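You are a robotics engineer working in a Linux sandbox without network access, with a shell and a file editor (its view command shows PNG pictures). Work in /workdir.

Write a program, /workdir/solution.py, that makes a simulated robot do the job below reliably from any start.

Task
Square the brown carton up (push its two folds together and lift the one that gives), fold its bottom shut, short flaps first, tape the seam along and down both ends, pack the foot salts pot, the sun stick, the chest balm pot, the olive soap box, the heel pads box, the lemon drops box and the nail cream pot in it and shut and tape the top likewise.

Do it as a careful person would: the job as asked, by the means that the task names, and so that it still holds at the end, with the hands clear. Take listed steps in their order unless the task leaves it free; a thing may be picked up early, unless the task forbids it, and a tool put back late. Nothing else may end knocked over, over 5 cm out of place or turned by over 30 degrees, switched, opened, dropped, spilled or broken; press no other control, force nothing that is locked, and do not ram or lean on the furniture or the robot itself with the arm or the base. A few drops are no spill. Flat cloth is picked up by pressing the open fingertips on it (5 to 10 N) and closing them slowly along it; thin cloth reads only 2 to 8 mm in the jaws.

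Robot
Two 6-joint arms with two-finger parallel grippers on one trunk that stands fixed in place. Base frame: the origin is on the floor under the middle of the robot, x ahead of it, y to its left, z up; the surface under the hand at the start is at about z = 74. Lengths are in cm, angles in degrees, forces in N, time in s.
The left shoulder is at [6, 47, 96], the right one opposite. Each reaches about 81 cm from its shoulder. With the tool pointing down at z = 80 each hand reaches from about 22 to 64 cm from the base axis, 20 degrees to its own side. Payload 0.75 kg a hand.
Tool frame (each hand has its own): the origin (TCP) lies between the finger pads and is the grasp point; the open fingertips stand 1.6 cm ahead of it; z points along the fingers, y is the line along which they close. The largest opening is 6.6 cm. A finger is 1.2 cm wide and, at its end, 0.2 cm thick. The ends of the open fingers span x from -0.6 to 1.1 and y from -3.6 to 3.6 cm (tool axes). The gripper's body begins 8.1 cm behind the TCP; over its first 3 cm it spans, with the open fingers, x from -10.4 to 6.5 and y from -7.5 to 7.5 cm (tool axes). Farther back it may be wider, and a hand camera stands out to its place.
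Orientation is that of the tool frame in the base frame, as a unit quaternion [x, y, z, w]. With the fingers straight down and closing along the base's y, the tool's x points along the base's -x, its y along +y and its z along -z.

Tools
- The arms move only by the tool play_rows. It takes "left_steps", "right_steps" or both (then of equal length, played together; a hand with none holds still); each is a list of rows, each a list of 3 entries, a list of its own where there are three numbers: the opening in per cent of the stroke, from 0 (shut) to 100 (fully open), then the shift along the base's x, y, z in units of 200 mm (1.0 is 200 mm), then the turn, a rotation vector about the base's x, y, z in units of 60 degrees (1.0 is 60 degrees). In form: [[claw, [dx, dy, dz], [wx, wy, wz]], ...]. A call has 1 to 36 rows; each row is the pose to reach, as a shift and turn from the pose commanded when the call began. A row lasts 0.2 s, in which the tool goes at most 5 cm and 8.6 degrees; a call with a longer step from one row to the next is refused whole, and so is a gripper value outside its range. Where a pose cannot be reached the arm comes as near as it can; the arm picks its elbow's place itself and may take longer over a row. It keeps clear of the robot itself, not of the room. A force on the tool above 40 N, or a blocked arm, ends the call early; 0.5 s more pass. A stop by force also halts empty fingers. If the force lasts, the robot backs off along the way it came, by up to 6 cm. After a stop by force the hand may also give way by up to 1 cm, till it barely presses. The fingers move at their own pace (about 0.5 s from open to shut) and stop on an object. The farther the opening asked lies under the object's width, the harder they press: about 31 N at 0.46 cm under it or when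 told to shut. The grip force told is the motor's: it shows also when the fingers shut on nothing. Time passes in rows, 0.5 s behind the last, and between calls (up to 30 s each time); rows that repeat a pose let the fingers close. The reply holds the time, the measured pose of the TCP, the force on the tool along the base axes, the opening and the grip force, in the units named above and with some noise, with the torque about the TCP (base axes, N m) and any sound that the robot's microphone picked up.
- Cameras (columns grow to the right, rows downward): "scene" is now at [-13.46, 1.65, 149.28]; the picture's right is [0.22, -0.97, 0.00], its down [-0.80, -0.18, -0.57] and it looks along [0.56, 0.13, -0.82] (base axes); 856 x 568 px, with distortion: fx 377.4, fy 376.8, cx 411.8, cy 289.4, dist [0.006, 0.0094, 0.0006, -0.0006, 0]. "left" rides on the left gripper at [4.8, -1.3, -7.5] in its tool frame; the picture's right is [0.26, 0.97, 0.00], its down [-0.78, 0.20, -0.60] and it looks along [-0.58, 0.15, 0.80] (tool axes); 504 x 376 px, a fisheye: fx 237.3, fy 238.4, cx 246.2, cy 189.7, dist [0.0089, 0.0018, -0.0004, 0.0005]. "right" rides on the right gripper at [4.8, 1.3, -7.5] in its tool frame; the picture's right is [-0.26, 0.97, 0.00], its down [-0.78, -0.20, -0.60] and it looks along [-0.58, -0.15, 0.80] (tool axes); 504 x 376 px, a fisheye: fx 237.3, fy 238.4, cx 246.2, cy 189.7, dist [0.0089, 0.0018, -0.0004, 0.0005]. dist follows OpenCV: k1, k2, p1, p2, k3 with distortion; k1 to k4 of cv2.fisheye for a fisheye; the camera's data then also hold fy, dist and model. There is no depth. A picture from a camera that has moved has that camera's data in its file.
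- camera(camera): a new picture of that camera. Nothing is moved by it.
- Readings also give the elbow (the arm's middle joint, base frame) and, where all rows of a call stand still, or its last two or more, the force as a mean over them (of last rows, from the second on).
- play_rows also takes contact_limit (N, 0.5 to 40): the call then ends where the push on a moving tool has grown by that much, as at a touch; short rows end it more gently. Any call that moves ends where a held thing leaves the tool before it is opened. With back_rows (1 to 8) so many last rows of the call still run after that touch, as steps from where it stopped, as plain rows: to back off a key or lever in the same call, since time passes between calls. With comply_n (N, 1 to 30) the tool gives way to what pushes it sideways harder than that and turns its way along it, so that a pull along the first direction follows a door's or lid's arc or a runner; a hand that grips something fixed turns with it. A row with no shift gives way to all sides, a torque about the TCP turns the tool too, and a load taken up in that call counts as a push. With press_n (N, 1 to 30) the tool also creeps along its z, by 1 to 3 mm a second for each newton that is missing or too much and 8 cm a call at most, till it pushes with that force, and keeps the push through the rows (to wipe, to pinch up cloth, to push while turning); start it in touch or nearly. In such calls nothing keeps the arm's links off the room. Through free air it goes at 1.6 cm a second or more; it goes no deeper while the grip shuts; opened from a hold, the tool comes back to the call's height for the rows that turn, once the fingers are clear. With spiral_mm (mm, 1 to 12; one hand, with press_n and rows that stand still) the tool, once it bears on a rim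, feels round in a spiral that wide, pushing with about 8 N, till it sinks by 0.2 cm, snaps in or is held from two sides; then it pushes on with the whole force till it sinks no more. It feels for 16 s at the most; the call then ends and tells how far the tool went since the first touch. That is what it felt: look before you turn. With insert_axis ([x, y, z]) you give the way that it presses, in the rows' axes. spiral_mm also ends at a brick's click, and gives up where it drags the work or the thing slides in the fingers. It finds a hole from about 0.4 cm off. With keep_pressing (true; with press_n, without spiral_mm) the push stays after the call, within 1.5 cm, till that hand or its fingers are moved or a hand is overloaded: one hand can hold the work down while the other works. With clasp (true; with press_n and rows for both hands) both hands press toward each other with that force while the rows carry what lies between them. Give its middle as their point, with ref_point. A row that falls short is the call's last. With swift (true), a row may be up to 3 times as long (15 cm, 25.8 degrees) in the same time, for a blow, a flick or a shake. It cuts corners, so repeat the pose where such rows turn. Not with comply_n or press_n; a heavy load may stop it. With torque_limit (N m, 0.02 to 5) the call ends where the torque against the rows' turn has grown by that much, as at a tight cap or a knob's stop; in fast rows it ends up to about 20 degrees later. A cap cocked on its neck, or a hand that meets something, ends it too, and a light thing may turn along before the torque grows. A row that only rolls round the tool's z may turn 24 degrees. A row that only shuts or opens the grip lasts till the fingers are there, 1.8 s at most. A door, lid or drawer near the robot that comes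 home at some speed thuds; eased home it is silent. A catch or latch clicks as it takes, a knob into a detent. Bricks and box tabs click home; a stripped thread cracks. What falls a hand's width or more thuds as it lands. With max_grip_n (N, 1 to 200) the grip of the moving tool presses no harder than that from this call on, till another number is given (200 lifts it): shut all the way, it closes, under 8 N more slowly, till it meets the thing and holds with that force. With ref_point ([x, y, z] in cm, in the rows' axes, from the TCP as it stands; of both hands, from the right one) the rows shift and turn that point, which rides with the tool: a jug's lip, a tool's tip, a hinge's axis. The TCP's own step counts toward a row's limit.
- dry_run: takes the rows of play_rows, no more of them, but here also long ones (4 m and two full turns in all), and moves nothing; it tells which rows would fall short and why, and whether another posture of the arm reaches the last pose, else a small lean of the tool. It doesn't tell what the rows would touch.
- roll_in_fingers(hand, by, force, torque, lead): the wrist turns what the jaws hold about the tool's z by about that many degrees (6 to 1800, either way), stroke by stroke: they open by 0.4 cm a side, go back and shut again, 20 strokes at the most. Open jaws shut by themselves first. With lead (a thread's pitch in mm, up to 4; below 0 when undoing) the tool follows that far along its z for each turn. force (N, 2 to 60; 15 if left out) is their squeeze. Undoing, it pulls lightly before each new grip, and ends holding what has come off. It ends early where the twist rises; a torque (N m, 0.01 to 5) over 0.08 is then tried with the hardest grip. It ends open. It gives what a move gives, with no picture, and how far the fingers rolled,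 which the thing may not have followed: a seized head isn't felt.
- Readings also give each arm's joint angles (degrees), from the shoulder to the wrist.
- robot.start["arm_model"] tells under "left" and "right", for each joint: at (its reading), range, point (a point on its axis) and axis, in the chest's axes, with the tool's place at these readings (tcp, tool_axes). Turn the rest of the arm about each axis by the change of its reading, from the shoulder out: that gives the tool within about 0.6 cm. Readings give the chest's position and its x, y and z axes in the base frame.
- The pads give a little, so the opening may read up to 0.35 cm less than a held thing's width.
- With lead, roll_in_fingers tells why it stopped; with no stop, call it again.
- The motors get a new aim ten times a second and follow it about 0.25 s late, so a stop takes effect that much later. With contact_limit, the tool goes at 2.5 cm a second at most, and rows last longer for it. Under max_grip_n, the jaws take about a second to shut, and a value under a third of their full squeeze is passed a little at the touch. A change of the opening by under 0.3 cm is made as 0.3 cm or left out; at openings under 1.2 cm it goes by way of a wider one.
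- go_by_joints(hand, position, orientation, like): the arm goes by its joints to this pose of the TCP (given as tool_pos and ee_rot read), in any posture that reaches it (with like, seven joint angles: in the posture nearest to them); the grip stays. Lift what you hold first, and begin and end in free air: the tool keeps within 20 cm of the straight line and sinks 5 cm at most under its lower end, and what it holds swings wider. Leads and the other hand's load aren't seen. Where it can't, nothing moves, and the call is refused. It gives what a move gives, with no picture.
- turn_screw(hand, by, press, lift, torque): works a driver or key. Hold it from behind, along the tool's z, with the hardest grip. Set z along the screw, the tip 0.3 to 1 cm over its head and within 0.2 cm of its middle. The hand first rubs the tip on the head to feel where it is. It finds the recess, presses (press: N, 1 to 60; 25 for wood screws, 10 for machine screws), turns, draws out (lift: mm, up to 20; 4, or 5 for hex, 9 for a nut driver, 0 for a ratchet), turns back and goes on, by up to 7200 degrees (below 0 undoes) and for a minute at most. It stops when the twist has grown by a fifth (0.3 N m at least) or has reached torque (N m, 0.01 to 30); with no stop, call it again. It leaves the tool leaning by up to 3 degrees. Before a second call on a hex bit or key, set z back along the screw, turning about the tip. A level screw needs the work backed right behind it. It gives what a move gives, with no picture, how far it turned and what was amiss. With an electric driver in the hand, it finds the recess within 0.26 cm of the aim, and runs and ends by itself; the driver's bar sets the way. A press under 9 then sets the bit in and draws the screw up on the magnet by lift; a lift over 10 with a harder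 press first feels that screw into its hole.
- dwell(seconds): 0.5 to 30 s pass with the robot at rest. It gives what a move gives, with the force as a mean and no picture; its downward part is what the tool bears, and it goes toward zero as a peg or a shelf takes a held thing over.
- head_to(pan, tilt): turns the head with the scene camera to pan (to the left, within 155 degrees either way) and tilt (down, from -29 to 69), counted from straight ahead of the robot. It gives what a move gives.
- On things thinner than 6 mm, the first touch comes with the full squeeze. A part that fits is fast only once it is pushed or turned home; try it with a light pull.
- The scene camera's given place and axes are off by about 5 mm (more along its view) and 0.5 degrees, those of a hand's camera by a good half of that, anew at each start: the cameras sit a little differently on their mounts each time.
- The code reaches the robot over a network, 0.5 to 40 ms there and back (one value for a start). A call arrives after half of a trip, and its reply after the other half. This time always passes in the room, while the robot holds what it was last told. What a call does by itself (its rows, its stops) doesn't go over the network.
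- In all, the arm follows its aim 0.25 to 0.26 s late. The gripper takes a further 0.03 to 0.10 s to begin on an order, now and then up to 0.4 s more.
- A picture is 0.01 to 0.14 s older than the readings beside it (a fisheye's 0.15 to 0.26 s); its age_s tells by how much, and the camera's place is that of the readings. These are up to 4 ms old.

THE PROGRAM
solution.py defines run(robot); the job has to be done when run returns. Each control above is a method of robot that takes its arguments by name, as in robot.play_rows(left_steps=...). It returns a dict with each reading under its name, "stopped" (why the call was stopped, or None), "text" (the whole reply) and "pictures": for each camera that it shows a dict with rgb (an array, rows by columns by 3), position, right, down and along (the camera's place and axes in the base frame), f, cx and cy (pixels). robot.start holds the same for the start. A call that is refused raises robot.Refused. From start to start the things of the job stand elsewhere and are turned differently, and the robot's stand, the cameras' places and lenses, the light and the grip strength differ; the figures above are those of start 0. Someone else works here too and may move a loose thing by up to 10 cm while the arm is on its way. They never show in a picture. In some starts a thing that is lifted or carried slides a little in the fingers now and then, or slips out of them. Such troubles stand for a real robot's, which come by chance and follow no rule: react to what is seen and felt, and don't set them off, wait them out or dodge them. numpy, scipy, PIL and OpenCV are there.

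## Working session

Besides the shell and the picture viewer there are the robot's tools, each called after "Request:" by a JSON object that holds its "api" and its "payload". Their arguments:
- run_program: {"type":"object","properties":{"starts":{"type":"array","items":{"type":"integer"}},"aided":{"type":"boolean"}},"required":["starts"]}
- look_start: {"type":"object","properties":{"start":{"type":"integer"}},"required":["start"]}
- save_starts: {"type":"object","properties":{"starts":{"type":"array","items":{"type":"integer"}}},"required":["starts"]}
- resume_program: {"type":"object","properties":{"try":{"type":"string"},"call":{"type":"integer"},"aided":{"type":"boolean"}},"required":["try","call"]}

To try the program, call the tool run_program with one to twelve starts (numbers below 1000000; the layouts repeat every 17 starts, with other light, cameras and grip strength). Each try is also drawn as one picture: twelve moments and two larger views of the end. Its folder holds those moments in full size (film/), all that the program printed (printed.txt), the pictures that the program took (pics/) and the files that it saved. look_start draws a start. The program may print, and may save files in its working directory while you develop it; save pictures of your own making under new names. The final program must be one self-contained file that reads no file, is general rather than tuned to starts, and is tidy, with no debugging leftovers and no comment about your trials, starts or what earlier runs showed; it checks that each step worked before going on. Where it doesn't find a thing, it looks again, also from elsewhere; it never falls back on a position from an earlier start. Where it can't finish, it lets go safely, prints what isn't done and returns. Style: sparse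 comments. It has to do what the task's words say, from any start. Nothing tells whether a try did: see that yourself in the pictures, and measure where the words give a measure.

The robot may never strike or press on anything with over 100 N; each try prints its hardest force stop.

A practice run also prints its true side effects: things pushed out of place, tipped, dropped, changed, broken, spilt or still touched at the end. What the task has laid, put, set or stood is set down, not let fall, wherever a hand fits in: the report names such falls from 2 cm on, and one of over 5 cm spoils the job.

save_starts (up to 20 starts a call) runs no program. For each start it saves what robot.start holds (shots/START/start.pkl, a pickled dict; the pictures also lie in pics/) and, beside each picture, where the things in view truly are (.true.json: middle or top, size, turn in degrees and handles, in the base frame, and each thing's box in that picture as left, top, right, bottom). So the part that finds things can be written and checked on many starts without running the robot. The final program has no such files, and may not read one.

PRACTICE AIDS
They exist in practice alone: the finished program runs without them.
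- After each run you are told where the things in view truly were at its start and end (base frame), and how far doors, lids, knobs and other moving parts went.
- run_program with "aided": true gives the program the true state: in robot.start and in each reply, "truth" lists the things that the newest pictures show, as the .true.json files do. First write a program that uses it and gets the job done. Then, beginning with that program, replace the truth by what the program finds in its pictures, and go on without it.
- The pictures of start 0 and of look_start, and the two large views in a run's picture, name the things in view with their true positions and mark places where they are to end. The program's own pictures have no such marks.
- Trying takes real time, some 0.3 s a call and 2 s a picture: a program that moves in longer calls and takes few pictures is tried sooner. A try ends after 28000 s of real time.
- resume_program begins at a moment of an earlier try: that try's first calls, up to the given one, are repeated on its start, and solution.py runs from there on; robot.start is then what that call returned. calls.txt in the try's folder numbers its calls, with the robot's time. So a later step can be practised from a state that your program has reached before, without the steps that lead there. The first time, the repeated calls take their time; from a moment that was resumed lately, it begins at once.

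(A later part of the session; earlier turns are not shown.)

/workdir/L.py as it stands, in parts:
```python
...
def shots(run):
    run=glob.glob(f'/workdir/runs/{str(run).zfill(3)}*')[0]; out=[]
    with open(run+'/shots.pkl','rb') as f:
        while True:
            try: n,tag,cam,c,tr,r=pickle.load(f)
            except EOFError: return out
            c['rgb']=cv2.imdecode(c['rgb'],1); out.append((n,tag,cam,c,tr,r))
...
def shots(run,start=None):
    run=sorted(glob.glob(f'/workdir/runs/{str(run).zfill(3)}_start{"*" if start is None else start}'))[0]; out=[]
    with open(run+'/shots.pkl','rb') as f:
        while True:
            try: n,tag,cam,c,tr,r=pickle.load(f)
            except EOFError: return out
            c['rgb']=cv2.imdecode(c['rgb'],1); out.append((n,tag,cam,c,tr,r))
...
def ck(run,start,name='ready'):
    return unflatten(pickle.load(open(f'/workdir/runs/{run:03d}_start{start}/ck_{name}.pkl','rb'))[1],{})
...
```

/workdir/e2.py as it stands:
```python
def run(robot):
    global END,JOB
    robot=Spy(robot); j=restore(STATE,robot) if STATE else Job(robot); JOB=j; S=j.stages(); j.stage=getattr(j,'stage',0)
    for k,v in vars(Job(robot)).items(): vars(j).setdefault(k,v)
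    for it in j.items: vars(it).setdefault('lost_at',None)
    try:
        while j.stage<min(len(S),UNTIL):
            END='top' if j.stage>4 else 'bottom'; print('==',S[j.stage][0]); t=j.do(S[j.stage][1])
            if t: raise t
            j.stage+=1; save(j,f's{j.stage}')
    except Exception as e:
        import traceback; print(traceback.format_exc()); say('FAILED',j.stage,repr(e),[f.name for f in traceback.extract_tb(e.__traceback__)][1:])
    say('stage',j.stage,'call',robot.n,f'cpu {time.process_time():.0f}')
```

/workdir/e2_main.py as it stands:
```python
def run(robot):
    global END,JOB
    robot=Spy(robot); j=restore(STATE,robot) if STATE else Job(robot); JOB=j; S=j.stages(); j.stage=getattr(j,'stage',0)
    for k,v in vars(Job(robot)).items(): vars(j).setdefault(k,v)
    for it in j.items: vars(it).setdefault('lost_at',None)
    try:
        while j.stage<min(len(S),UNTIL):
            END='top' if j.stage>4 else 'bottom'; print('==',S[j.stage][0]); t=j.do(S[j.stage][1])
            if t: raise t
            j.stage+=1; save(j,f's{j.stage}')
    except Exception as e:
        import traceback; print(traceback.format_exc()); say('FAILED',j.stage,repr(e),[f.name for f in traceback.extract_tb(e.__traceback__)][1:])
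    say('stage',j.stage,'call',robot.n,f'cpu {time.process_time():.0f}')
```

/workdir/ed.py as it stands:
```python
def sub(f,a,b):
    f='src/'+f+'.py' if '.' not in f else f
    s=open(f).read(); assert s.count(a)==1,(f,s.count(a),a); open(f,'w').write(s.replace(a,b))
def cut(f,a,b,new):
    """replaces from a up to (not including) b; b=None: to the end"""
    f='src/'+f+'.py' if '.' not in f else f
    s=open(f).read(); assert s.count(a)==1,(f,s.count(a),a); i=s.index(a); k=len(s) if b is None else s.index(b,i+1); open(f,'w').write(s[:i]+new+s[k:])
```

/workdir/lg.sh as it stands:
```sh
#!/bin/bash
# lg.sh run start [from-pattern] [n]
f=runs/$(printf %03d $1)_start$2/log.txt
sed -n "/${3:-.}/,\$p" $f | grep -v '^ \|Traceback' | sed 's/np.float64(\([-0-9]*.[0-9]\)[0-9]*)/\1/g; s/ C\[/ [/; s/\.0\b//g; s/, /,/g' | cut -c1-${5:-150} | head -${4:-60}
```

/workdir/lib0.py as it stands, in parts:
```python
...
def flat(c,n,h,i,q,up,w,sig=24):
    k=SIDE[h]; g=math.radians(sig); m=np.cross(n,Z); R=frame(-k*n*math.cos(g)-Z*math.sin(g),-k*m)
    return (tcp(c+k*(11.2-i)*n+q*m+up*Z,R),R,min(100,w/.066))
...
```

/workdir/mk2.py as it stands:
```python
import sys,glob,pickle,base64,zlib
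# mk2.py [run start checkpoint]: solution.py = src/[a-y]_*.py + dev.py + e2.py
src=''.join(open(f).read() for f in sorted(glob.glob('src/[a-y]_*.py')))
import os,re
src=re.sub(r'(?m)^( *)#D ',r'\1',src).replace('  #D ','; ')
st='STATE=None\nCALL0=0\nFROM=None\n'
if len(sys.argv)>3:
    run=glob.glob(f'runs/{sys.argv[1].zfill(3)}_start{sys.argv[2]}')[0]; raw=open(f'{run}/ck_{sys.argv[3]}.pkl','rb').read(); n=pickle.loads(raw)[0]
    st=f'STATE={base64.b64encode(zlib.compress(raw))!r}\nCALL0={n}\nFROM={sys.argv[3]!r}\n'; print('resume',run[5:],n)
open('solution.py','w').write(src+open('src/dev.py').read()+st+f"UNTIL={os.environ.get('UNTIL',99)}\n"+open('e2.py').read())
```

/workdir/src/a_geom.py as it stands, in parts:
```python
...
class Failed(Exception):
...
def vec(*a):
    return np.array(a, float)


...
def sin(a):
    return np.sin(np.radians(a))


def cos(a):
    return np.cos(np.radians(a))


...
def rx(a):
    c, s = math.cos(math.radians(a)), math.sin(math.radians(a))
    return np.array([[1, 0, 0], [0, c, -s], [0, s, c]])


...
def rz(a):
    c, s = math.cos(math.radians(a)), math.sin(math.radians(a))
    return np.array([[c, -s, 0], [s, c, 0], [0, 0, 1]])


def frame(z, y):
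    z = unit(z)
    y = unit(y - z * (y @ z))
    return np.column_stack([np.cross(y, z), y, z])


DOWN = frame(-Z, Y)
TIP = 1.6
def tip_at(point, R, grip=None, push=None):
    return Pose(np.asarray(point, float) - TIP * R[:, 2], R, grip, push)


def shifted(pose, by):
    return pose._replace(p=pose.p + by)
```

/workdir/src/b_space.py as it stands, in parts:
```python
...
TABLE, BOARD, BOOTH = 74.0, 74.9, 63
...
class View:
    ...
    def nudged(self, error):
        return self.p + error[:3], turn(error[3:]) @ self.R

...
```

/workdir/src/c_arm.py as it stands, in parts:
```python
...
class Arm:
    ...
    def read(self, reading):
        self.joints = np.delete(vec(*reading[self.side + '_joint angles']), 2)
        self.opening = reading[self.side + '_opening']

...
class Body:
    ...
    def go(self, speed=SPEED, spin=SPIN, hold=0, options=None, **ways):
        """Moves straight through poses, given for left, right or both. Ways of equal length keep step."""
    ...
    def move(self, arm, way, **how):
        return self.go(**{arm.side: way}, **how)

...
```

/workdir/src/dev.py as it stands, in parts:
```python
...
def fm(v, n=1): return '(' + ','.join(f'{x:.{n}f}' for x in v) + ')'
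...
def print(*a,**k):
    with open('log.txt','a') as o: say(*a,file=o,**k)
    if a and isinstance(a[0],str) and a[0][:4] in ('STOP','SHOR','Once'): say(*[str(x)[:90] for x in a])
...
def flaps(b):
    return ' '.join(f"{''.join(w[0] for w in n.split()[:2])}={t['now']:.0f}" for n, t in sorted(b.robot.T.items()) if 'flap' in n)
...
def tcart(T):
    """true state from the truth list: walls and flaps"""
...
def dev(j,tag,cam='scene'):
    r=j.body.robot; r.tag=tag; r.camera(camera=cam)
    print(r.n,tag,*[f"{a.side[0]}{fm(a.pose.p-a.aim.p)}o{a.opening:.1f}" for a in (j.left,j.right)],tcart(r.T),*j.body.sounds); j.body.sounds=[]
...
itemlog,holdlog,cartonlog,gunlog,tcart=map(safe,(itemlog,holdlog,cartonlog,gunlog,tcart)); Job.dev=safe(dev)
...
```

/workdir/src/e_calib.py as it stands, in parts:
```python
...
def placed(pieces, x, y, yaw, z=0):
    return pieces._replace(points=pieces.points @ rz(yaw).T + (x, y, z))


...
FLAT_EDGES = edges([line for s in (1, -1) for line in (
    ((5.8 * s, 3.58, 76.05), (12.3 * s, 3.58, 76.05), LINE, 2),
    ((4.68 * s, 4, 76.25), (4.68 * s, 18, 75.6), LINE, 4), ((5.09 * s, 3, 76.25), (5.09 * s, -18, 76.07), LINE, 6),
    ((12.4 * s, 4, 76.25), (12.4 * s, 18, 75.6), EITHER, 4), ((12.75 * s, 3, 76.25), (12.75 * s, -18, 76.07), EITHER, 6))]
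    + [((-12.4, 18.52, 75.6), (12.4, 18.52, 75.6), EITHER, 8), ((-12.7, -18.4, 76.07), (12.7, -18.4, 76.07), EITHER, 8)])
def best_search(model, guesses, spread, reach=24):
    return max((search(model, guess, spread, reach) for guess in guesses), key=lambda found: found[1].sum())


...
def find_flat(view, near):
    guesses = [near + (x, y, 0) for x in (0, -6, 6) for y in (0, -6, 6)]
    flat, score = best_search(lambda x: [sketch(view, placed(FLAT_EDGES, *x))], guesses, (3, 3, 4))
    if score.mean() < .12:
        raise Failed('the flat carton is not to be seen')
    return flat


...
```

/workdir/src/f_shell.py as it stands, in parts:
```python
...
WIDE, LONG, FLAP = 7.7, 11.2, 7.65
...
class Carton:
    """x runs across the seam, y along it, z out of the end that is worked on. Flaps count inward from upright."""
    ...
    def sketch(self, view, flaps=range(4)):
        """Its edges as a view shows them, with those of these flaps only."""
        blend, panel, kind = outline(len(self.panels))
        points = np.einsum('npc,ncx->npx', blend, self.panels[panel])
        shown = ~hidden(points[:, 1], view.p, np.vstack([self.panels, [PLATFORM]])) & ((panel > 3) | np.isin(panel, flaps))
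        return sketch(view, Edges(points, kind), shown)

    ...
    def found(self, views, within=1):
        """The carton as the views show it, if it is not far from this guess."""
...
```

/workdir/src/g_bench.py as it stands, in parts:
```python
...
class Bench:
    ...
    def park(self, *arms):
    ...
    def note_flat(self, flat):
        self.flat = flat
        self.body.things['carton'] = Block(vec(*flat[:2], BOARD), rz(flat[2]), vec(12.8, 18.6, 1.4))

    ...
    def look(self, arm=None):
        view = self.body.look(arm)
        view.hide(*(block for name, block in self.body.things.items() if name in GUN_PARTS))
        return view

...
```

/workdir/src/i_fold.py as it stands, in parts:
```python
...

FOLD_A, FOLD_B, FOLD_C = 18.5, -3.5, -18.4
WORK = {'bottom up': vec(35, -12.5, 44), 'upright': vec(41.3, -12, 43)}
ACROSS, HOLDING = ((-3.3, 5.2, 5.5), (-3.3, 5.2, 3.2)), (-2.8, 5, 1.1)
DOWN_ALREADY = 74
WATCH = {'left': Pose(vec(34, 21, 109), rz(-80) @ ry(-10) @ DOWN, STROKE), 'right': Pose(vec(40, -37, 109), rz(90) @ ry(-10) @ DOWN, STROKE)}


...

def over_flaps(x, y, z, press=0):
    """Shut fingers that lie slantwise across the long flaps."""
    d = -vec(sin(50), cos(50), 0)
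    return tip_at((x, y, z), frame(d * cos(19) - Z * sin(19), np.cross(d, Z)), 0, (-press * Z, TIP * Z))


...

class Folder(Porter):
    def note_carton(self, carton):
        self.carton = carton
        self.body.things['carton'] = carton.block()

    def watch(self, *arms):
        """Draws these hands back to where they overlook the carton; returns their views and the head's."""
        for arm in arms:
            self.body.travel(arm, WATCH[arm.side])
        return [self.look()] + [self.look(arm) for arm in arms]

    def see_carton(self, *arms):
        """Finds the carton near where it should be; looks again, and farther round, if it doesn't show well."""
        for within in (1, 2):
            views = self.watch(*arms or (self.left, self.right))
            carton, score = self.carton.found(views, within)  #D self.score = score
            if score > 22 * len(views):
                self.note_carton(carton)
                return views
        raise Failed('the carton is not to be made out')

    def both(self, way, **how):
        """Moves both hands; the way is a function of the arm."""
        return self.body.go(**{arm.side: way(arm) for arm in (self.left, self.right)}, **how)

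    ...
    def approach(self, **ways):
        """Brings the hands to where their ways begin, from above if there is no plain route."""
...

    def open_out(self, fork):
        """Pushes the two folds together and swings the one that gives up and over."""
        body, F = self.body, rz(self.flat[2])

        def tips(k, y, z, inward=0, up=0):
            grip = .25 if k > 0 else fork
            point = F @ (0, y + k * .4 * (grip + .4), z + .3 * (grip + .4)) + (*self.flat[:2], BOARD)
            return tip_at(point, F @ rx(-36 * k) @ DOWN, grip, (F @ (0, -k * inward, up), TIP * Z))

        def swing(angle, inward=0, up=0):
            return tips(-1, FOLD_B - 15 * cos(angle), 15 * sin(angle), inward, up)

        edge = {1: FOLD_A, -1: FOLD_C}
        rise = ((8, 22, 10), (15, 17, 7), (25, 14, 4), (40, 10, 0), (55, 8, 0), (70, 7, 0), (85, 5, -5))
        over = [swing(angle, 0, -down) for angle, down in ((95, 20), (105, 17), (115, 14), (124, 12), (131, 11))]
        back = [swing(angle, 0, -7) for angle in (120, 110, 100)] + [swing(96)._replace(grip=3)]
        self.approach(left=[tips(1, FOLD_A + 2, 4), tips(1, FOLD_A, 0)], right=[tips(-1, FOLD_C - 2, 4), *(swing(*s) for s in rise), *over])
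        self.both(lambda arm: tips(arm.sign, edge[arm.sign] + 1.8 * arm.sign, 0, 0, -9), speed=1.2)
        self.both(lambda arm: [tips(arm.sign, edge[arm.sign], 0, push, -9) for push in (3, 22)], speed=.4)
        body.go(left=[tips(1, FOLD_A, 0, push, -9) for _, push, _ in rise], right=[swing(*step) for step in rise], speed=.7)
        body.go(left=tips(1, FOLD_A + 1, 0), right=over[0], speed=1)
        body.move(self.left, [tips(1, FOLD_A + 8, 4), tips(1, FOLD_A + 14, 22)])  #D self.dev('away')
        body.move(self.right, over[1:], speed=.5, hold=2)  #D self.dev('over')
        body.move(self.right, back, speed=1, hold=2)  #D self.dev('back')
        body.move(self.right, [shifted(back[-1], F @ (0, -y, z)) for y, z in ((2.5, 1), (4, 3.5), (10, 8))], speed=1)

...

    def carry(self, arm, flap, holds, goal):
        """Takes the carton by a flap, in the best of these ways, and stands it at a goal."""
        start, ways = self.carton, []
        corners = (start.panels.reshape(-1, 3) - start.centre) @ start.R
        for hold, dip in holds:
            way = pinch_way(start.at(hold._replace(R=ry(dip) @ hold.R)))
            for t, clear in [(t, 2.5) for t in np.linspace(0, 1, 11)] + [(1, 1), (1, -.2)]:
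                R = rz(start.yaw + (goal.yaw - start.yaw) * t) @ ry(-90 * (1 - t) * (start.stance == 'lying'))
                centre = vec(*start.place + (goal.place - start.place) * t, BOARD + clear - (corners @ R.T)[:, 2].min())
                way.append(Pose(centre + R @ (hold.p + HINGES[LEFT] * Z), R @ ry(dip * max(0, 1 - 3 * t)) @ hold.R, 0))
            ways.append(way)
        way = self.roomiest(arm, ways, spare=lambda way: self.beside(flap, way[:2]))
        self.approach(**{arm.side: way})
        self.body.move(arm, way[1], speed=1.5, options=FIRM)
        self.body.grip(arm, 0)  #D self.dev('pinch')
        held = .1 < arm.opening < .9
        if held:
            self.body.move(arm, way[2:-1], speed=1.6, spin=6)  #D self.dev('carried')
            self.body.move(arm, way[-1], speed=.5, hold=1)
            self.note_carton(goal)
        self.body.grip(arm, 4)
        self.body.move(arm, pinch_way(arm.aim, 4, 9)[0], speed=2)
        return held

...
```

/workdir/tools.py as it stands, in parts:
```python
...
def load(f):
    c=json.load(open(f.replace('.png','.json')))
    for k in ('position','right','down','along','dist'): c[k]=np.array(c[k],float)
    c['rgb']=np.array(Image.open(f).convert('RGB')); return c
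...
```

```bash
cd /workdir && cp -r src old/src_109 && cat > p.py <<'EOF'
from ed import *
f='i_fold'
sub(f,"FOLD_A, FOLD_B, FOLD_C = 18.5, -3.5, -18.4\n","FOLD_A, FOLD_B = 18.5, -3.45\nRISE = ((8, 22, 10), (15, 17, 7), (25, 14, 4), (40, 10, 0), (55, 8, 0), (70, 7, 0), (85, 5, -5))\n")
cut(f,"def over_flaps(","class Folder",'''def over_flaps(x, y, z, press=0, inward=0):
    """Shut fingers that lie slantwise across the long flaps."""
    d = -vec(sin(50), cos(50), 0)
    return tip_at((x, y, z), frame(d * cos(19) - Z * sin(19), np.cross(d, Z)), 0, (-press * Z - inward * X, TIP * Z))


def sweeping(rest):
    """Steps for over_flaps that crease the far long flap, close to where the right hand bears, and pass over its edge."""
    def touch(bend, off=.2, push=0):
        return WIDE - 5.8 * sin(bend) + off * cos(bend), -4, .9 + 5.8 * cos(bend) + off * sin(bend), push * sin(bend), push * cos(bend)

    arc = [touch(rest, 3), touch(rest), *(touch(bend, push=7.5) for bend in np.linspace(rest + 6, 84, 7))]
    return [(arc[0][0] + 3, 2, 12), *arc, arc[-1], (2.3, -4, 3.5), (2.5, -4, 6.5), (-.5, 0, 6.6), (-2.3, 4, 6.4)]


''')
sub(f,"if score > 22 * len(views):","if score > CONVINCING[carton.stance] * len(views):")
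sub(f,"DOWN_ALREADY = 74\n","DOWN_ALREADY = 74\nCONVINCING = {'lying': 30, 'bottom up': 22, 'upright': 22}\n")
cut(f,"    def open_out(","    def carry(",'''    def open_out(self, fork, strength=1, rest=0):
        """Pushes the two folds together and swings the one that gives up and over, from the angle where it rests."""
        body, F = self.body, rz(self.flat[2])

        def tips(k, y, z, inward=0, up=0):
            grip = .25 if k > 0 else fork
            point = F @ (0, y + k * .4 * (grip + .4), z + .3 * (grip + .4)) + (*self.flat[:2], BOARD)
            return tip_at(point, F @ rx(-36 * k) @ DOWN, grip, (F @ (0, -k * inward * strength, up), TIP * Z))

        def swing(angle, inward=0, up=0):
            return tips(-1, FOLD_B - 15 * cos(angle), 15 * sin(angle), inward, up)

        def off(pose, k, out, up=0):
            return shifted(pose, F @ (0, k * out, up))

        def at_fold(k, inward=0, down=9):
            return tips(1, FOLD_A, 0, inward, -down) if k > 0 else swing(rest, inward, -down * (rest == 0))

        rise = [step for step in RISE if step[0] > rest]
        over = [swing(angle, 0, -down) for angle, down in ((95, 20), (105, 17), (115, 14), (124, 12), (131, 11))]
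        back = [swing(angle, 0, -7) for angle in (120, 110, 100)] + [swing(96)._replace(grip=3)]
        self.approach(left=[off(at_fold(1, 0, 0), 1, 2, 4), at_fold(1)],
                      right=[off(at_fold(-1, 0, 0), -1, 2 + rest / 15, 4), *(swing(*step) for step in rise), *over])
        #D rest or print('guard', find_flat(self.look(), self.flat) - self.flat)
        self.both(lambda arm: off(at_fold(arm.sign), arm.sign, 1.8), speed=1.2)
        risen = self.both(lambda arm: [at_fold(arm.sign, push) for push in (3, rise[0][1])], speed=.4) and \\
            body.go(left=[at_fold(1, push) for _, push, _ in rise], right=[swing(*step) for step in rise], speed=.7)
        #D risen = risen and not self.__dict__.pop('abort', 0)
        if not (risen and body.go(left=tips(1, FOLD_A + 1, 0), right=over[0], speed=1)):
            self.both(lambda arm: [off(arm.pose, arm.sign, *step) for step in ((1.5, 0), (5, 1), (11, 6))], speed=1)
            return
        body.move(self.left, [tips(1, FOLD_A + 8, 4), tips(1, FOLD_A + 14, 22)])  #D self.dev('away')
        body.move(self.right, over[1:], speed=.5, hold=2)  #D self.dev('over')
        body.move(self.right, back, speed=1, hold=2)  #D self.dev('back')
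        body.move(self.right, [off(back[-1], -1, *step) for step in ((2.5, 1), (4, 3.5), (10, 8))], speed=1)

    def see_tube(self):
        """Sees how far the carton has opened out, if at all."""
        def tube(skew, slid):
            return Carton('lying', *self.flat[:2] + rz(self.flat[2])[:2, 1] * (6 + slid - WIDE * sin(skew)), self.flat[2], skew)

        self.note_carton(tube(4, 0))
        views, self.carton = self.watch(self.left, self.right), None
        for skew, slid in itertools.product((4, 35, 65), (0, 9, -9)):
            carton, score = tube(skew, slid).found(views)  #D print('tube', skew, slid, fm(carton.numbers), f'{score:.0f}', tcart(self.body.robot.T))
            if score > CONVINCING['lying'] * len(views):
                self.note_carton(carton)
                return

    def square_up(self):
        for fork, strength in ((1.15, 1), (1.15, .8), (1.4, .9), (.9, 1), (1.6, 1.1)):
            if self.carton is None:
                self.park(self.left, self.right)
                self.note_flat(find_flat(self.look(), self.flat))
                self.open_out(fork, strength)
            elif self.carton.skew > 20:
                place, yaw, skew = self.carton.place, self.carton.yaw, self.carton.skew
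                self.flat = vec(*place - rz(yaw)[:2, 1] * (7.5 - WIDE * sin(skew)), yaw)
                self.open_out(2.2, rest=90 - skew)
            else:
                return
            self.see_tube()
        if self.carton is None or self.carton.skew > 20:
            raise Failed('the carton does not open out')

''')
EOF
python p.py && python - <<'EOF'
s=open('/workdir/e2.py').read()
open('/workdir/e2_main.py','w').write(s)
open('/workdir/e2.py','w').write(s.replace("    try:\n        while","    j.abort=1\n    try:\n        while"))
EOF
UNTIL=5 python mk2.py 109 16 s2; ls runs/109_start16/ck_s*
```

```text
resume 109_start16 217
runs/109_start16/ck_s1.pkl
runs/109_start16/ck_s2.pkl
runs/109_start16/ck_s3.pkl
runs/109_start16/ck_s4.pkl
runs/109_start16/ck_s5.pkl
runs/109_start16/ck_s6.pkl
runs/109_start16/ck_s7.pkl
runs/109_start16/ck_s8.pkl
runs/109_start16/ck_s9.pkl
```

Request:
{"api": "resume_program", "payload": {"try": "109_start16", "call": 217, "aided": true}}

```text
start 16: the program ran to its end; ended at 1354 s after 524 calls; force stops 10, the hardest at 60 N; side effects: none; picture: runs/110_start16/film.png
truly, at the start (base frame, cm): foot salts pot middle [64.9, 20.9, 76.2], turned 83.0 degrees; brown carton inside top [38.0, 1.0, 82.7], turned -90.0 degrees; sun stick middle [65.3, -14.8, 75.7], turned -92.0 degrees; chest balm pot middle [59.3, -4.7, 77.0], turned -84.0 degrees; olive soap box middle [44.5, 25.8, 78.6], turned -173.0 degrees; heel pads box middle [53.6, -30.3, 78.4], turned 52.0 degrees; lemon drops box middle [30.8, -34.2, 77.9], turned 11.0 degrees; nail cream pot middle [35.2, 22.0, 77.4], turned 6.0 degrees; brown carton back wall middle [42.5, -14.0, 76.0], turned to 178.0 degrees (shut 90.0, open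 0.0); brown carton back bottom flap middle [33.6, -14.0, 76.0], turned to 0.0 degrees (shut 90.0, open 0.0); brown carton back top flap middle [51.4, -14.0, 76.0], turned to 0.0 degrees (shut 90.0, open 0.0); packing board middle [42.5, -6.5, 74.4], turned -90.0 degrees; brown carton front bottom flap middle [33.6, 1.0, 75.1], turned to 0.0 degrees (shut 90.0, open 0.0); brown carton left bottom flap middle [34.0, 4.5, 75.7], turned to 0.0 degrees (shut 90.0, open 0.0); brown carton left wall middle [42.5, 4.5, 75.7], turned to 2.0 degrees (shut 90.0, open 0.0); brown carton front top flap middle [51.4, 1.0, 75.1], turned to 0.0 degrees (shut 90.0, open 0.0)
truly, at the end (base frame, cm): foot salts pot middle [52.8, 33.3, 78.6], turned -98.0 degrees; sun stick middle [54.8, -62.3, 77.9], turned 148.0 degrees; chest balm pot middle [46.8, -64.8, 76.1], turned -118.0 degrees; olive soap box middle [44.7, 40.2, 76.1], turned 6.0 degrees; heel pads box middle [36.2, -67.3, 77.5], turned 20.0 degrees; lemon drops box middle [27.6, -57.8, 77.0], turned 0.0 degrees; nail cream pot middle [36.6, 33.7, 77.4], turned 156.0 degrees; red tape gun middle [45.2, -59.2, 77.4], turned 20.0 degrees
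truly, parts that move: brown carton back wall turns from 90 (shut) to 0 (open) degrees: 178 at the start, 45 to 178 on the way, 167.8 at the end; brown carton back bottom flap turns from 90 (shut) to 0 (open) degrees: 0 at the start, 0 to 0.3 on the way, 0.3 at the end; brown carton back top flap turns from 90 (shut) to 0 (open) degrees: 0 at the start, 0 to 4.1 on the way, 0.2 at the end; brown carton front bottom flap turns from 90 (shut) to 0 (open) degrees: 0 at the start, 0 to 1.7 on the way, 0.6 at the end; brown carton left bottom flap turns from 90 (shut) to 0 (open) degrees: 0 at the start, 0 to 0.7 on the way, 0.7 at the end; brown carton left wall turns from 90 (shut) to 0 (open) degrees: 2 at the start, 2 to 135 on the way, 91.1 at the end; brown carton front top flap turns from 90 (shut) to 0 (open) degrees: 0 at the start, 0 to 7.8 on the way, 2.9 at the end; brown carton left top flap turns from 90 (shut) to 0 (open) degrees: 0 at the start, -1.8 to 0.8 on the way, -1.8 at the end
STOP 268 stopped in row 9 (right hand): the force on the tool passed its limit at 51 N (the reading
STOP 272 stopped in row 3 (right hand): the force on the tool passed its limit at 50 N (the reading
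STOP 274 stopped in row 4 (right hand): the force on the tool passed its limit at 50 N (the reading
STOP 275 stopped in row 8 (right hand): the force on the tool passed its limit at 40 N (the reading
STOP 312 stopped in row 12 (right hand): the force on the tool passed its limit at 52 N (the readin
STOP 316 stopped in row 3 (right hand): the force on the tool passed its limit at 60 N (the reading
STOP 317 stopped in row 5 (right hand): the force on the tool passed its limit at 47 N (the reading
STOP 318 stopped in row 10 (right hand): the force on the tool passed its limit at 40 N (the readin
Once more: the carton does not open out.
STOP 346 stopped in row 8 (right hand): the force on the tool passed its limit at 42 N (the reading
STOP 350 stopped in row 3 (right hand): the force on the tool passed its limit at 40 N (the reading
Once more: the carton does not open out.
Once more: the carton does not open out.
FAILED 2 Failed('the carton does not open out') ['do', 'square_up']
stage 2 call 741 cpu 81
```

```bash
cd /workdir && ./lg.sh 110 16 . 60 190
```

```text
== squaring the carton up
guard [ 0.01 -0.01 -0.01]
tube 4 0 (42.5,3.9,-3.1,-2.7,0,0,0,0) 54 a=30 fb=0 lb=0 [42.3,3.8,75.1] y-93 t0
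tube 4 9 (42.5,3.9,-3.2,-2.9,0,0,0,0) 54 a=30 fb=0 lb=0 [42.3,3.8,75.1] y-93 t0
tube 4 -9 (43.5,-9.4,-2.3,4.2,0,0,0,0) 58 a=30 fb=0 lb=0 [42.3,3.8,75.1] y-93 t0
tube 35 0 (42.1,-2.8,-2.9,58.8,0,0,0,0) 118 a=30 fb=0 lb=0 [42.3,3.8,75.1] y-93 t0
248 away l(-0.2,-0.2,-0.2)o0.2 r(-0.5,0.3,0.3)o2.1 a=92 bb=0 rb=-0 [42.2,3.3,75.1] y-93 t0
250 over l(-0.1,-0.2,0)o0.2 r(-0.7,0.2,-0.4)o2.2 a=135 bb=0 fb=0 rb=-0 [42,1.5,75.1] y-92 t0
252 back l(-0.2,-0.2,0)o0.2 r(-0.1,0,-0.3)o3 a=114 bb=0 rb=-0 [42.2,-3.1,75.4] y-93 t2
tube 4 0 (49.5,4.3,1.6,6.3,0,0,0,0) 51 a=84 bb=0 fb=2 rb=-0 [47,-32.6,87.8] y-14 t52
tube 4 9 (49.6,8.6,4.6,6.8,0,0,0,0) 51 a=84 bb=0 fb=2 rb=-0 [47,-32.6,87.8] y-14 t52
tube 4 -9 (50.3,-11,0.5,19,0,0,0,0) 46 a=84 bb=0 fb=2 rb=-0 [47,-32.6,87.8] y-14 t52
tube 35 0 (50.1,0.1,-2.2,14.6,0,0,0,0) 47 a=84 bb=0 fb=2 rb=-0 [47,-32.6,87.8] y-14 t52
tube 35 9 (50.9,6.8,0.4,24.7,0,0,0,0) 53 a=84 bb=0 fb=2 rb=-0 [47,-32.6,87.8] y-14 t52
tube 35 -9 (42.4,-2.5,2,37.7,0,0,0,0) 41 a=84 bb=0 fb=2 rb=-0 [47,-32.6,87.8] y-14 t52
tube 65 0 (46.8,-3.1,0.3,90.1,0,0,0,0) 88 a=84 bb=0 fb=2 rb=-0 [47,-32.6,87.8] y-14 t52
tube 65 9 (38.2,-1.5,0.7,90.4,0,0,0,0) 80 a=84 bb=0 fb=2 rb=-0 [47,-32.6,87.8] y-14 t52
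tube 65 -9 (44.9,-7.1,-6.5,80.2,0,0,0,0) 56 a=84 bb=0 fb=2 rb=-0 [47,-32.6,87.8] y-14 t52
STOP 268 stopped in row 9 (right hand): the force on the tool passed its limit at 51 N (the readings are from after the stop); the commanded pose is now the me
STOP 272 stopped in row 3 (right hand): the force on the tool passed its limit at 50 N (the readings are from after the stop); the commanded pose is now the me
guard [-0.02 -5.15 -0.59]
STOP 274 stopped in row 4 (right hand): the force on the tool passed its limit at 50 N (the readings are from after the stop); the commanded pose is now the me
STOP 275 stopped in row 8 (right hand): the force on the tool passed its limit at 40 N (the readings are from after the stop); the commanded pose is now the me
tube 4 0 (43.6,-3.4,-0.8,-0.6,0,0,0,0) 44 a=106 bb=0 bt=2 ft=6 lb=1 rb=-1 [30.4,-52.3,80.8] y-117 t31
tube 4 9 (50,3.7,9.1,4.8,0,0,0,0) 54 a=106 bb=0 bt=2 ft=6 lb=1 rb=-1 [30.4,-52.3,80.8] y-117 t31
tube 4 -9 (51.2,-21.4,-0.3,-7.2,0,0,0,0) 43 a=106 bb=0 bt=2 ft=6 lb=1 rb=-1 [30.4,-52.3,80.8] y-117 t31
tube 35 0 (50.3,-14.3,-2,34.4,0,0,0,0) 43 a=106 bb=0 bt=2 ft=6 lb=1 rb=-1 [30.4,-52.3,80.8] y-117 t31
tube 35 9 (50.2,-0.5,-2.1,14.7,0,0,0,0) 47 a=106 bb=0 bt=2 ft=6 lb=1 rb=-1 [30.4,-52.3,80.8] y-117 t31
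tube 35 -9 (49,-21.2,-2.1,25.7,0,0,0,0) 39 a=106 bb=0 bt=2 ft=6 lb=1 rb=-1 [30.4,-52.3,80.8] y-117 t31
tube 65 0 (46.8,-14.5,0.2,89.9,0,0,0,0) 99 a=106 bb=0 bt=2 ft=6 lb=1 rb=-1 [30.4,-52.3,80.8] y-117 t31
297 away l(0,0.3,-0.5)o0.2 r(-0.8,-1.3,-3.6)o2.2 a=93 bb=0 lb=1 rb=-1 [31.4,-51.4,86.2] y-121 t87
299 over l(0,0.3,-0.3)o0.2 r(-0.3,-1.1,-2.1)o2.2 a=93 bb=0 lb=1 rb=-1 [31.4,-51.4,86.2] y-121 t87
301 back l(0.1,0.2,-0.2)o0.2 r(0.2,-0.4,-0.4)o3 a=93 bb=0 rb=-1 [31.4,-51.4,86.2] y-121 t87
tube 4 0 (43.5,-3.2,-0.2,3.5,0,0,0,0) 46 a=93 bb=0 fb=1 ft=6 rb=-1 [31.4,-51.4,86.2] y-121 t87
tube 4 9 (50.2,3.3,8.6,0.9,0,0,0,0) 53 a=93 bb=0 fb=1 ft=6 rb=-1 [31.4,-51.4,86.2] y-121 t87
tube 4 -9 (43.4,-22,-0.2,-4.2,0,0,0,0) 45 a=93 bb=0 fb=1 ft=6 rb=-1 [31.4,-51.4,86.2] y-121 t87
tube 35 0 (42.4,-6.5,0.7,36.2,0,0,0,0) 45 a=93 bb=0 fb=1 ft=6 rb=-1 [31.4,-51.4,86.2] y-121 t87
tube 35 9 (51,3.1,0.1,25.4,0,0,0,0) 51 a=93 bb=0 fb=1 ft=6 rb=-1 [31.4,-51.4,86.2] y-121 t87
tube 35 -9 (42.4,-15.7,0.6,35.4,0,0,0,0) 41 a=93 bb=0 fb=1 ft=6 rb=-1 [31.4,-51.4,86.2] y-121 t87
tube 65 0 (46.7,-17.6,-0.3,89.5,0,0,0,0) 99 a=93 bb=0 fb=1 ft=6 rb=-1 [31.4,-51.4,86.2] y-121 t87
STOP 312 stopped in row 12 (right hand): the force on the tool passed its limit at 52 N (the readings are from after the stop); the commanded pose is now the m
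STOP 316 stopped in row 3 (right hand): the force on the tool passed its limit at 60 N (the readings are from after the stop); the commanded pose is now the me
STOP 317 stopped in row 5 (right hand): the force on the tool passed its limit at 47 N (the readings are from after the stop); the commanded pose is now the me
STOP 318 stopped in row 10 (right hand): the force on the tool passed its limit at 40 N (the readings are from after the stop); the commanded pose is now the m
tube 4 0 (50.6,-5.6,4,0.7,0,0,0,0) 48 a=92 bb=0 fb=1 ft=6 rb=-1 [28.4,-37.2,86.3] y-176 t88
tube 4 9 (49.8,4.3,4.9,1.9,0,0,0,0) 51 a=92 bb=0 fb=1 ft=6 rb=-1 [28.4,-37.2,86.3] y-176 t88
tube 4 -9 (49.9,-19.1,-12.5,-1.7,0,0,0,0) 45 a=92 bb=0 fb=1 ft=6 rb=-1 [28.4,-37.2,86.3] y-176 t88
tube 35 0 (56.9,-19.3,0.7,5.7,0,0,0,0) 50 a=92 bb=0 fb=1 ft=6 rb=-1 [28.4,-37.2,86.3] y-176 t88
tube 35 9 (50.6,-2.4,-1.3,19.8,0,0,0,0) 50 a=92 bb=0 fb=1 ft=6 rb=-1 [28.4,-37.2,86.3] y-176 t88
tube 35 -9 (48.9,-18.3,-2.6,17.9,0,0,0,0) 41 a=92 bb=0 fb=1 ft=6 rb=-1 [28.4,-37.2,86.3] y-176 t88
tube 65 0 (46.8,-13.5,0.8,90.6,0,0,0,0) 95 a=92 bb=0 fb=1 ft=6 rb=-1 [28.4,-37.2,86.3] y-176 t88
343 seen (46.8,-9.7,0.5,90.6,0,0,0,0) 99 | a=92 bb=0 fb=1 ft=6 rb=-1 [28.4,-37.2,86.3] y-176 t88
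Once more: the carton does not open out.
STOP 346 stopped in row 8 (right hand): the force on the tool passed its limit at 42 N (the readings are from after the stop); the commanded pose is now the me
STOP 350 stopped in row 3 (right hand): the force on the tool passed its limit at 40 N (the readings are from after the stop); the commanded pose is now the me
356 away l(-0.1,0.1,-0.8)o0.3 r(-0.6,-1,-3)o2.2 a=12 bb=0 rb=-1 [17.2,-31.8,77.1] y11 t167
358 over l(-0.1,0.1,-0.7)o0.3 r(-0.3,-0.8,-1.6)o2.2 a=12 bb=0 rb=-1 [17.2,-31.8,77.1] y11 t167
360 back l(-0.1,0.1,-0.6)o0.3 r(0.2,-0,0.4)o3 a=12 bb=0 rb=-1 [17.2,-31.9,77.1] y11 t167
tube 4 0 (49.7,4.2,7.8,6.7,0,0,0,0) 53 a=12 bb=0 ft=2 rb=-1 [17.2,-31.9,77.1] y11 t167
tube 4 9 (49.7,4.3,7.9,7.5,0,0,0,0) 53 a=12 bb=0 ft=2 rb=-1 [17.2,-31.9,77.1] y11 t167
```

View /workdir/runs/110_start16/film.png

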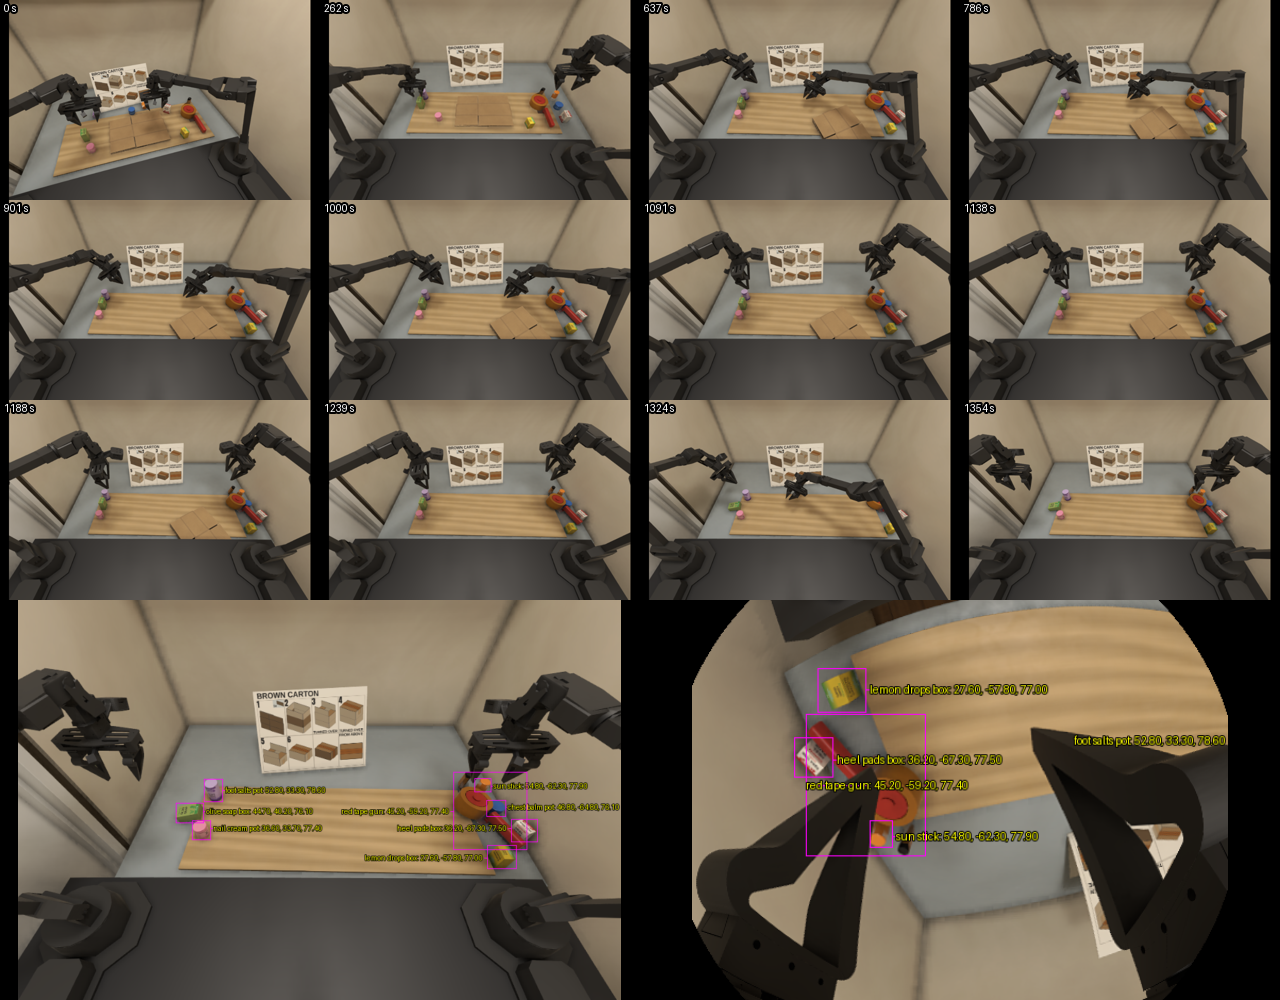

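```bash
cd /workdir && grep -h ' back l' runs/10[79]_*/log.txt | cut -c1-120 | head -8; sed -n 1,200p L.py | head -60; sed -n 1,87p src/d_fit.py
```

```text
251 back l(-0.2,-0.1,-0.0)o0.2 r(-0.0,-0.2,-0.2)o3.0 a=97 bb=0 fb=0 rb=-0 C[40.8, 6.7, 75.1] y-89.0 t0
237 back l(0.2,0.2,-0.1)o0.2 r(0.1,-0.2,-0.3)o3.0 a=98 bb=0 fb=0 rb=-0 C[36.1, 2.1, 75.1] y-89.0 t0
533 back l(-0.2,0.3,0.0)o0.2 r(0.1,-0.3,-0.3)o3.0 a=97 bb=0 fb=0 rb=-0 C[36.6, 3.2, 75.1] y-90.0 t0
211 back l(0.0,-0.0,0.0)o0.2 r(-0.2,0.0,-0.0)o3.0 a=98 bb=0 fb=0 rb=-0 C[41.6, -0.7, 75.1] y-90.0 t0
195 back l(0.1,0.3,0.1)o0.2 r(-0.1,-0.1,-0.3)o3.0 a=90 bb=0 rb=0 C[44.3, 10.3, 75.4] y-105.0 t2
308 back l(-0.1,-0.0,0.2)o0.2 r(-0.1,-0.1,-0.5)o3.0 a=99 bb=0 rb=-0 C[39.5, -1.2, 75.1] y-88.0 t0
257 back l(0.3,0.2,-0.0)o0.2 r(0.0,-0.1,-0.4)o3.0 a=98 bb=0 fb=0 rb=-0 C[41.4, 1.4, 75.1] y-90.0 t0
256 back l(0.3,0.0,0.3)o0.2 r(0.1,-0.3,-0.4)o3.0 a=98 bb=0 fb=0 rb=-0 C[36.7, 2.9, 75.1] y-91.0 t0
import glob
import re
exec(re.sub(r'(?m)^( *)#D ',r'\1',''.join(open(f).read() for f in sorted(glob.glob('/workdir/src/[a-y]_*.py')))).replace('  #D ','; '))
CALL0=0
exec(open('/workdir/src/dev.py').read())
print=say
from PIL import Image
from mont import mont
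def shots(run):
    run=glob.glob(f'/workdir/runs/{str(run).zfill(3)}*')[0]; out=[]
    with open(run+'/shots.pkl','rb') as f:
        while True:
            try: n,tag,cam,c,tr,r=pickle.load(f)
            except EOFError: return out
            c['rgb']=cv2.imdecode(c['rgb'],1); out.append((n,tag,cam,c,tr,r))
import tools
def view(S,target=(36,-9,92),f=700,w=504,h=376,cols=3):
    mont([tools.upright(s[3],list(target),f=f,w=w,h=h) if s[2]=='scene' else Image.fromarray(s[3]['rgb']).resize((w,h)) for s in S],'/workdir/v/a.png',cols,labels=[f'{s[0]} {s[1]}' for s in S])
HAND=np.array([(0,3.6,1.6),(0,-3.6,1.6)]+[(x,y,z) for x in (-2.5,2.5) for y in (-7.5,7.5) for z in (-8.1,-11)]+[(6.5,y,z) for y in (-2,2) for z in (-7.5,-11)]+[(-10.4,y,z) for y in (-3,3) for z in (-9,-15)]+[(x,y,-20) for x in (-4,4) for y in (-4,4)])
def clear(P):
    W=P.p+HAND@P.R.T; plat=np.maximum(W[:,0]-18.5,W[:,2]-83.3).min()
    return min(plat,(W[2:,2]-74.9).min())
def track(side,way,q=None,first=None):
    Q=[]
    for P in way:
        S=postures(side,P.p,P.R)
        if not S: return None
        q=(S[first or 0] if q is None else min(S,key=lambda s:np.abs(s-q).max())); Q.append(q)
    return np.array(Q)
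def marg(side,way):
    best=-99
    for f in (0,1):
        Q=track(side,way,first=f)
        if Q is not None: best=max(best,min(min(room(q) for q in Q),60-np.abs(np.diff(Q,axis=0)).max() if len(Q)>1 else 99))
    return best
def yawn(y): return vec(-sin(y),cos(y),0)

def shots(run,start=None):
    run=sorted(glob.glob(f'/workdir/runs/{str(run).zfill(3)}_start{"*" if start is None else start}'))[0]; out=[]
    with open(run+'/shots.pkl','rb') as f:
        while True:
            try: n,tag,cam,c,tr,r=pickle.load(f)
            except EOFError: return out
            c['rgb']=cv2.imdecode(c['rgb'],1); out.append((n,tag,cam,c,tr,r))
def ortho(v,x0,x1,y0,y1,z,ppc=10,F=None):
    xs=x1-np.arange(int((x1-x0)*ppc))/ppc; ys=y1-np.arange(int((y1-y0)*ppc))/ppc
    A,B=np.meshgrid(xs,ys,indexing='ij'); P=np.stack([A,B,np.full(A.shape,z)],-1)
    if F is not None: P=F[0]+P@F[1].T
    uv=v.project(P).astype(np.float32)
    return cv2.remap(v.rgb,uv[...,0],uv[...,1],cv2.INTER_CUBIC)
def draw(d,s=None,scale=1):
    im=cv2.resize(d.view.rgb,None,fx=scale,fy=scale,interpolation=cv2.INTER_CUBIC)
    for i,m in enumerate(d.pixels[:,1]):
        if not d.shown[i] or np.abs(m).max()>3000: continue
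        m=(m+.5)*scale-.5; cv2.circle(im,tuple(int(x*4) for x in m),5,(0,255,0) if s is None or s[i]>.25 else (255,0,255),-1,cv2.LINE_AA,2)
    return Image.fromarray(im)
def ck(run,start,name='ready'):
    return unflatten(pickle.load(open(f'/workdir/runs/{run:03d}_start{start}/ck_{name}.pkl','rb'))[1],{})
def trueview(j,s):
    v=View(s[3]); cam=s[2]


# ---------------------------------------------------------------- fitting edges to pictures

STEP, LINE, EITHER = 0, 1, 2
Edges = namedtuple('Edges', 'points kind')
Sketch = namedtuple('Sketch', 'view pixels kind shown')


def edges(lines):
    """Cuts lines (start, end, kind, number of pieces) into pieces, each with its start, middle and end."""
    points = [np.add(a, np.subtract(b, a) * ((np.arange(n)[:, None] + (0, .5, 1)) / n)[..., None]) for a, b, _, n in lines]
    return Edges(np.concatenate(points), np.repeat([line[2] for line in lines], [line[3] for line in lines]))


def sketch(view, pieces, shown=1, eye=None):
    p, R = eye or (view.p, view.R)
    return Sketch(view, view.project(pieces.points, eye), pieces.kind, shown * ((pieces.points[:, 1] - p) @ R[:, 2] > 3))


def responses(drawn, reach):
    """For each piece, its normal, and how much the picture looks like its edge at each half pixel's offset."""
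    a, middle, b = np.moveaxis(drawn.pixels, 1, 0)
    length = np.linalg.norm(b - a, axis=1)
    normal = (b - a)[:, ::-1] * (1, -1) / (length[:, None] + 1e-6)
    t = np.linspace(-.85, .85, 8)[:, None]
    along = middle[:, None] + (b - a)[:, None] * t / 2 + ((a + b) / 2 - middle)[:, None] * t ** 2
    offsets = np.arange(-reach - 3, reach + 3.1, .5)
    grid = (along[:, :, None] + normal[:, None, None] * offsets[:, None]).astype(np.float32).reshape(-1, len(offsets), 2)
    seen = cv2.remap(drawn.view.clear, grid, None, cv2.INTER_NEAREST).reshape(len(a), 8, -1)
    tone = cv2.remap(drawn.view.tone, grid, None, cv2.INTER_LINEAR).reshape(len(a), 8, -1, 3)
    seen = seen[:, :, :-12] * seen[:, :, 12:]
    step = np.linalg.norm(((tone[:, :, 8:-4] - tone[:, :, 4:-8]) * seen[..., None]).mean(1), axis=2) * 1.3
    light = tone[..., 0]
    line = ((np.minimum(light[:, :, :-12], light[:, :, 12:]) - light[:, :, 6:-6]) * seen).mean(1).clip(0) * 2
    strength = np.choose(drawn.kind[:, None], [step, line, np.maximum(step, 1.5 * line)])
    near = cv2.dilate(strength, np.ones((1, 11), np.uint8)) + 1e-4
    weight = drawn.shown * np.clip(length / 8, 0, 1)
    return normal, (strength / near) ** 3 * near / (near + .08) * weight[:, None]


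def linearised(model, x, spread, reach):
    drawn = model(x)
    normal, table = map(np.vstack, zip(*(responses(d, reach) for d in drawn)))
    middles = [np.vstack([d.pixels[:, 1] for d in sketches])
               for sketches in [drawn] + [model(x + .05 * step) for step in np.diag(spread)]]
    return ((np.array(middles[1:]) - middles[0]) * normal).sum(2).T / .05, table.astype(np.float32)


def search(model, guess, spread, reach=24):
    """The numbers, near a guess, with which the model's edges lie best on the pictures, and each piece's score."""
    rng = np.random.default_rng(0)
    guess, spread = np.asarray(guess, float), np.asarray(spread, float)
    x, one = guess, np.eye(len(guess))
    for limit, size in ((reach, 3000), (7, 400)):
        J, table = linearised(model, x, spread, limit)
        used = table.max(1) > 0
        if not used.any():
            break
        J, table = J[used], np.pad(table[used], ((0, 0), (1, 1)))
        stiffness = J.T @ J / len(J)
        crowd = rng.multivariate_normal(0 * x, np.linalg.inv(one + stiffness / (limit / 2.5) ** 2), size)
        for blur in np.repeat(np.geomspace(limit / 6, .6, 5), 2):
            soft = cv2.GaussianBlur(table, (0, 1), 2 * blur) * (1 + blur) ** .5
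            at = np.clip(np.rint(2 * (crowd @ J.T + limit) + 1), 0, table.shape[1] - 1).astype(int)
            score = soft[np.arange(len(J)), at].sum(1) - .5 * ((crowd + (x - guess) / spread) ** 2).sum(1)
            best = crowd[np.argsort(-score)[:40]]
            jitter = rng.multivariate_normal(0 * x, np.linalg.inv(4 * one + stiffness / blur ** 2 * len(x)), 400)
            crowd = np.vstack([best, best[(40 * rng.random(400) ** 2).astype(int)] + jitter])
        x = x + best[:5].mean(0) * spread
    return refine(model, x, guess, spread)


def refine(model, x, guess, spread, rounds=3):
    offsets = np.arange(-4, 4.1, .5)
    for _ in range(rounds):
        J, table = linearised(model, x, spread, 4)
        near = table * np.exp(-offsets ** 2 / 18)
        peak = near.argmax(1)
        around = table ** 2 * (np.abs(offsets - offsets[peak, None]) < 1.1)
        off = around @ offsets / (around.sum(1) + 1e-9)
        step = np.zeros(len(x))
        for _ in range(4):
            score = table[np.arange(len(table)), peak] / (1 + (off - J @ step) ** 2 / 2)
            step = np.linalg.solve(J.T * score @ J + np.eye(len(x)), J.T * score @ off - (x - guess) / spread)
        x = x + step * spread
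    return x, score
```

```bash
cd /workdir && cat > c61.py <<'EOF'
from L import *
import glob,sys
def sc(view,near):
    guesses = [near + (x, y, 0) for x in (0, -6, 6) for y in (0, -6, 6)]
    flat, score = best_search(lambda x: [sketch(view, placed(FLAT_EDGES, *x))], guesses, (3, 3, 4)); return flat,score
for d in sorted(glob.glob('runs/10[79]_start*')):
    run,st=int(d[5:8]),int(d.split('start')[1])
    try: j=ck(run,st,'s2'); n=pickle.load(open(d+'/ck_s2.pkl','rb'))[0]
    except Exception as e: print(d,e); continue
    S=shots(run,st); s=[s for s in S if s[0]>n and s[2]=='scene'][0]
    def V(s):
        v=View(s[3],j.body.wood['scene']); v.p,v.R=v.nudged(j.body.head); return v
    f,a=sc(V(s),j.flat); out=f'{run}.{st} true {a.mean():.2f} ends {a[-16:].mean():.2f} {fm(f-j.flat)}'
    s=[s for s in S if s[2]=='scene'][0]; f,a=sc(V(s),j.flat); out+=f' first {a.mean():.2f}'
    s=[s for s in S if s[2]=='scene' and s[1]=='seen'][0]; f,a=sc(V(s),j.flat); out+=f' | opened {a.mean():.2f}'
    print(out)
j=ck(109,16,'s2')
for s in [s for s in shots(110) if s[2]=='scene'][::3]:
    f,a=sc(V(s),j.flat); print(s[0],s[1],f'{a.mean():.2f} {a[-16:].mean():.2f}',end='; ')
EOF
python c61.py
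```

```text
107.10 true 0.53 ends 0.44 (-0.0,-0.0,0.3) first 0.51 | opened 0.29
107.12 true 0.55 ends 0.43 (-0.1,0.0,0.0) first 0.55 | opened 0.34
107.13 true 0.55 ends 0.45 (-0.1,-0.0,0.3) first 0.55 | opened 0.31
107.14 true 0.55 ends 0.47 (-0.0,0.1,0.5) first 0.55 | opened 0.29
107.15 true 0.56 ends 0.51 (-0.1,0.0,0.4) first 0.55 | opened 0.24
107.7 true 0.56 ends 0.47 (-0.1,0.1,0.4) first 0.55 | opened 0.33
109.0 true 0.54 ends 0.46 (-0.0,-0.0,0.4) first 0.52 | opened 0.33
109.13 true 0.55 ends 0.47 (-0.1,-0.0,0.1) first 0.55 | opened 0.32
109.16 true 0.57 ends 0.47 (-0.0,0.1,0.4) first 0.57 | opened 0.31
109.7 true 0.56 ends 0.45 (-0.1,0.1,0.5) first 0.55 | opened 0.32
109.8 true 0.55 ends 0.49 (0.0,0.0,0.3) first 0.55 | opened 0.32
109.9 true 0.55 ends 0.44 (-0.0,0.0,0.3) first 0.53 | opened 0.33
218  0.57 0.48; 248 away 0.29 0.22; 258 back 0.27 0.20; 283 back 0.26 0.11; 301 back 0.26 0.18; 341 seen 0.29 0.30; 360 back 0.27 0.18; 383 over 0.23 0.10; 405 away 0.23 0.15; 415 back 0.23 0.09; 433 back 0.24 0.10; 455 over 0.24 0.10; 478 seen 0.23 0.08; 496 back 0.24 0.11; 518 over 0.24 0.09; 540 away 0.23 0.15; 550 back 0.24 0.09; 568 back 0.24 0.10; 590 over 0.25 0.09; 613 seen 0.24 0.08; 631 back 0.24 0.10; 653 over 0.24 0.07; 675 away 0.24 0.09; 685 back 0.26 0.09; 702 back 0.25 0.10; 723 over 0.25 0.11; 
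```

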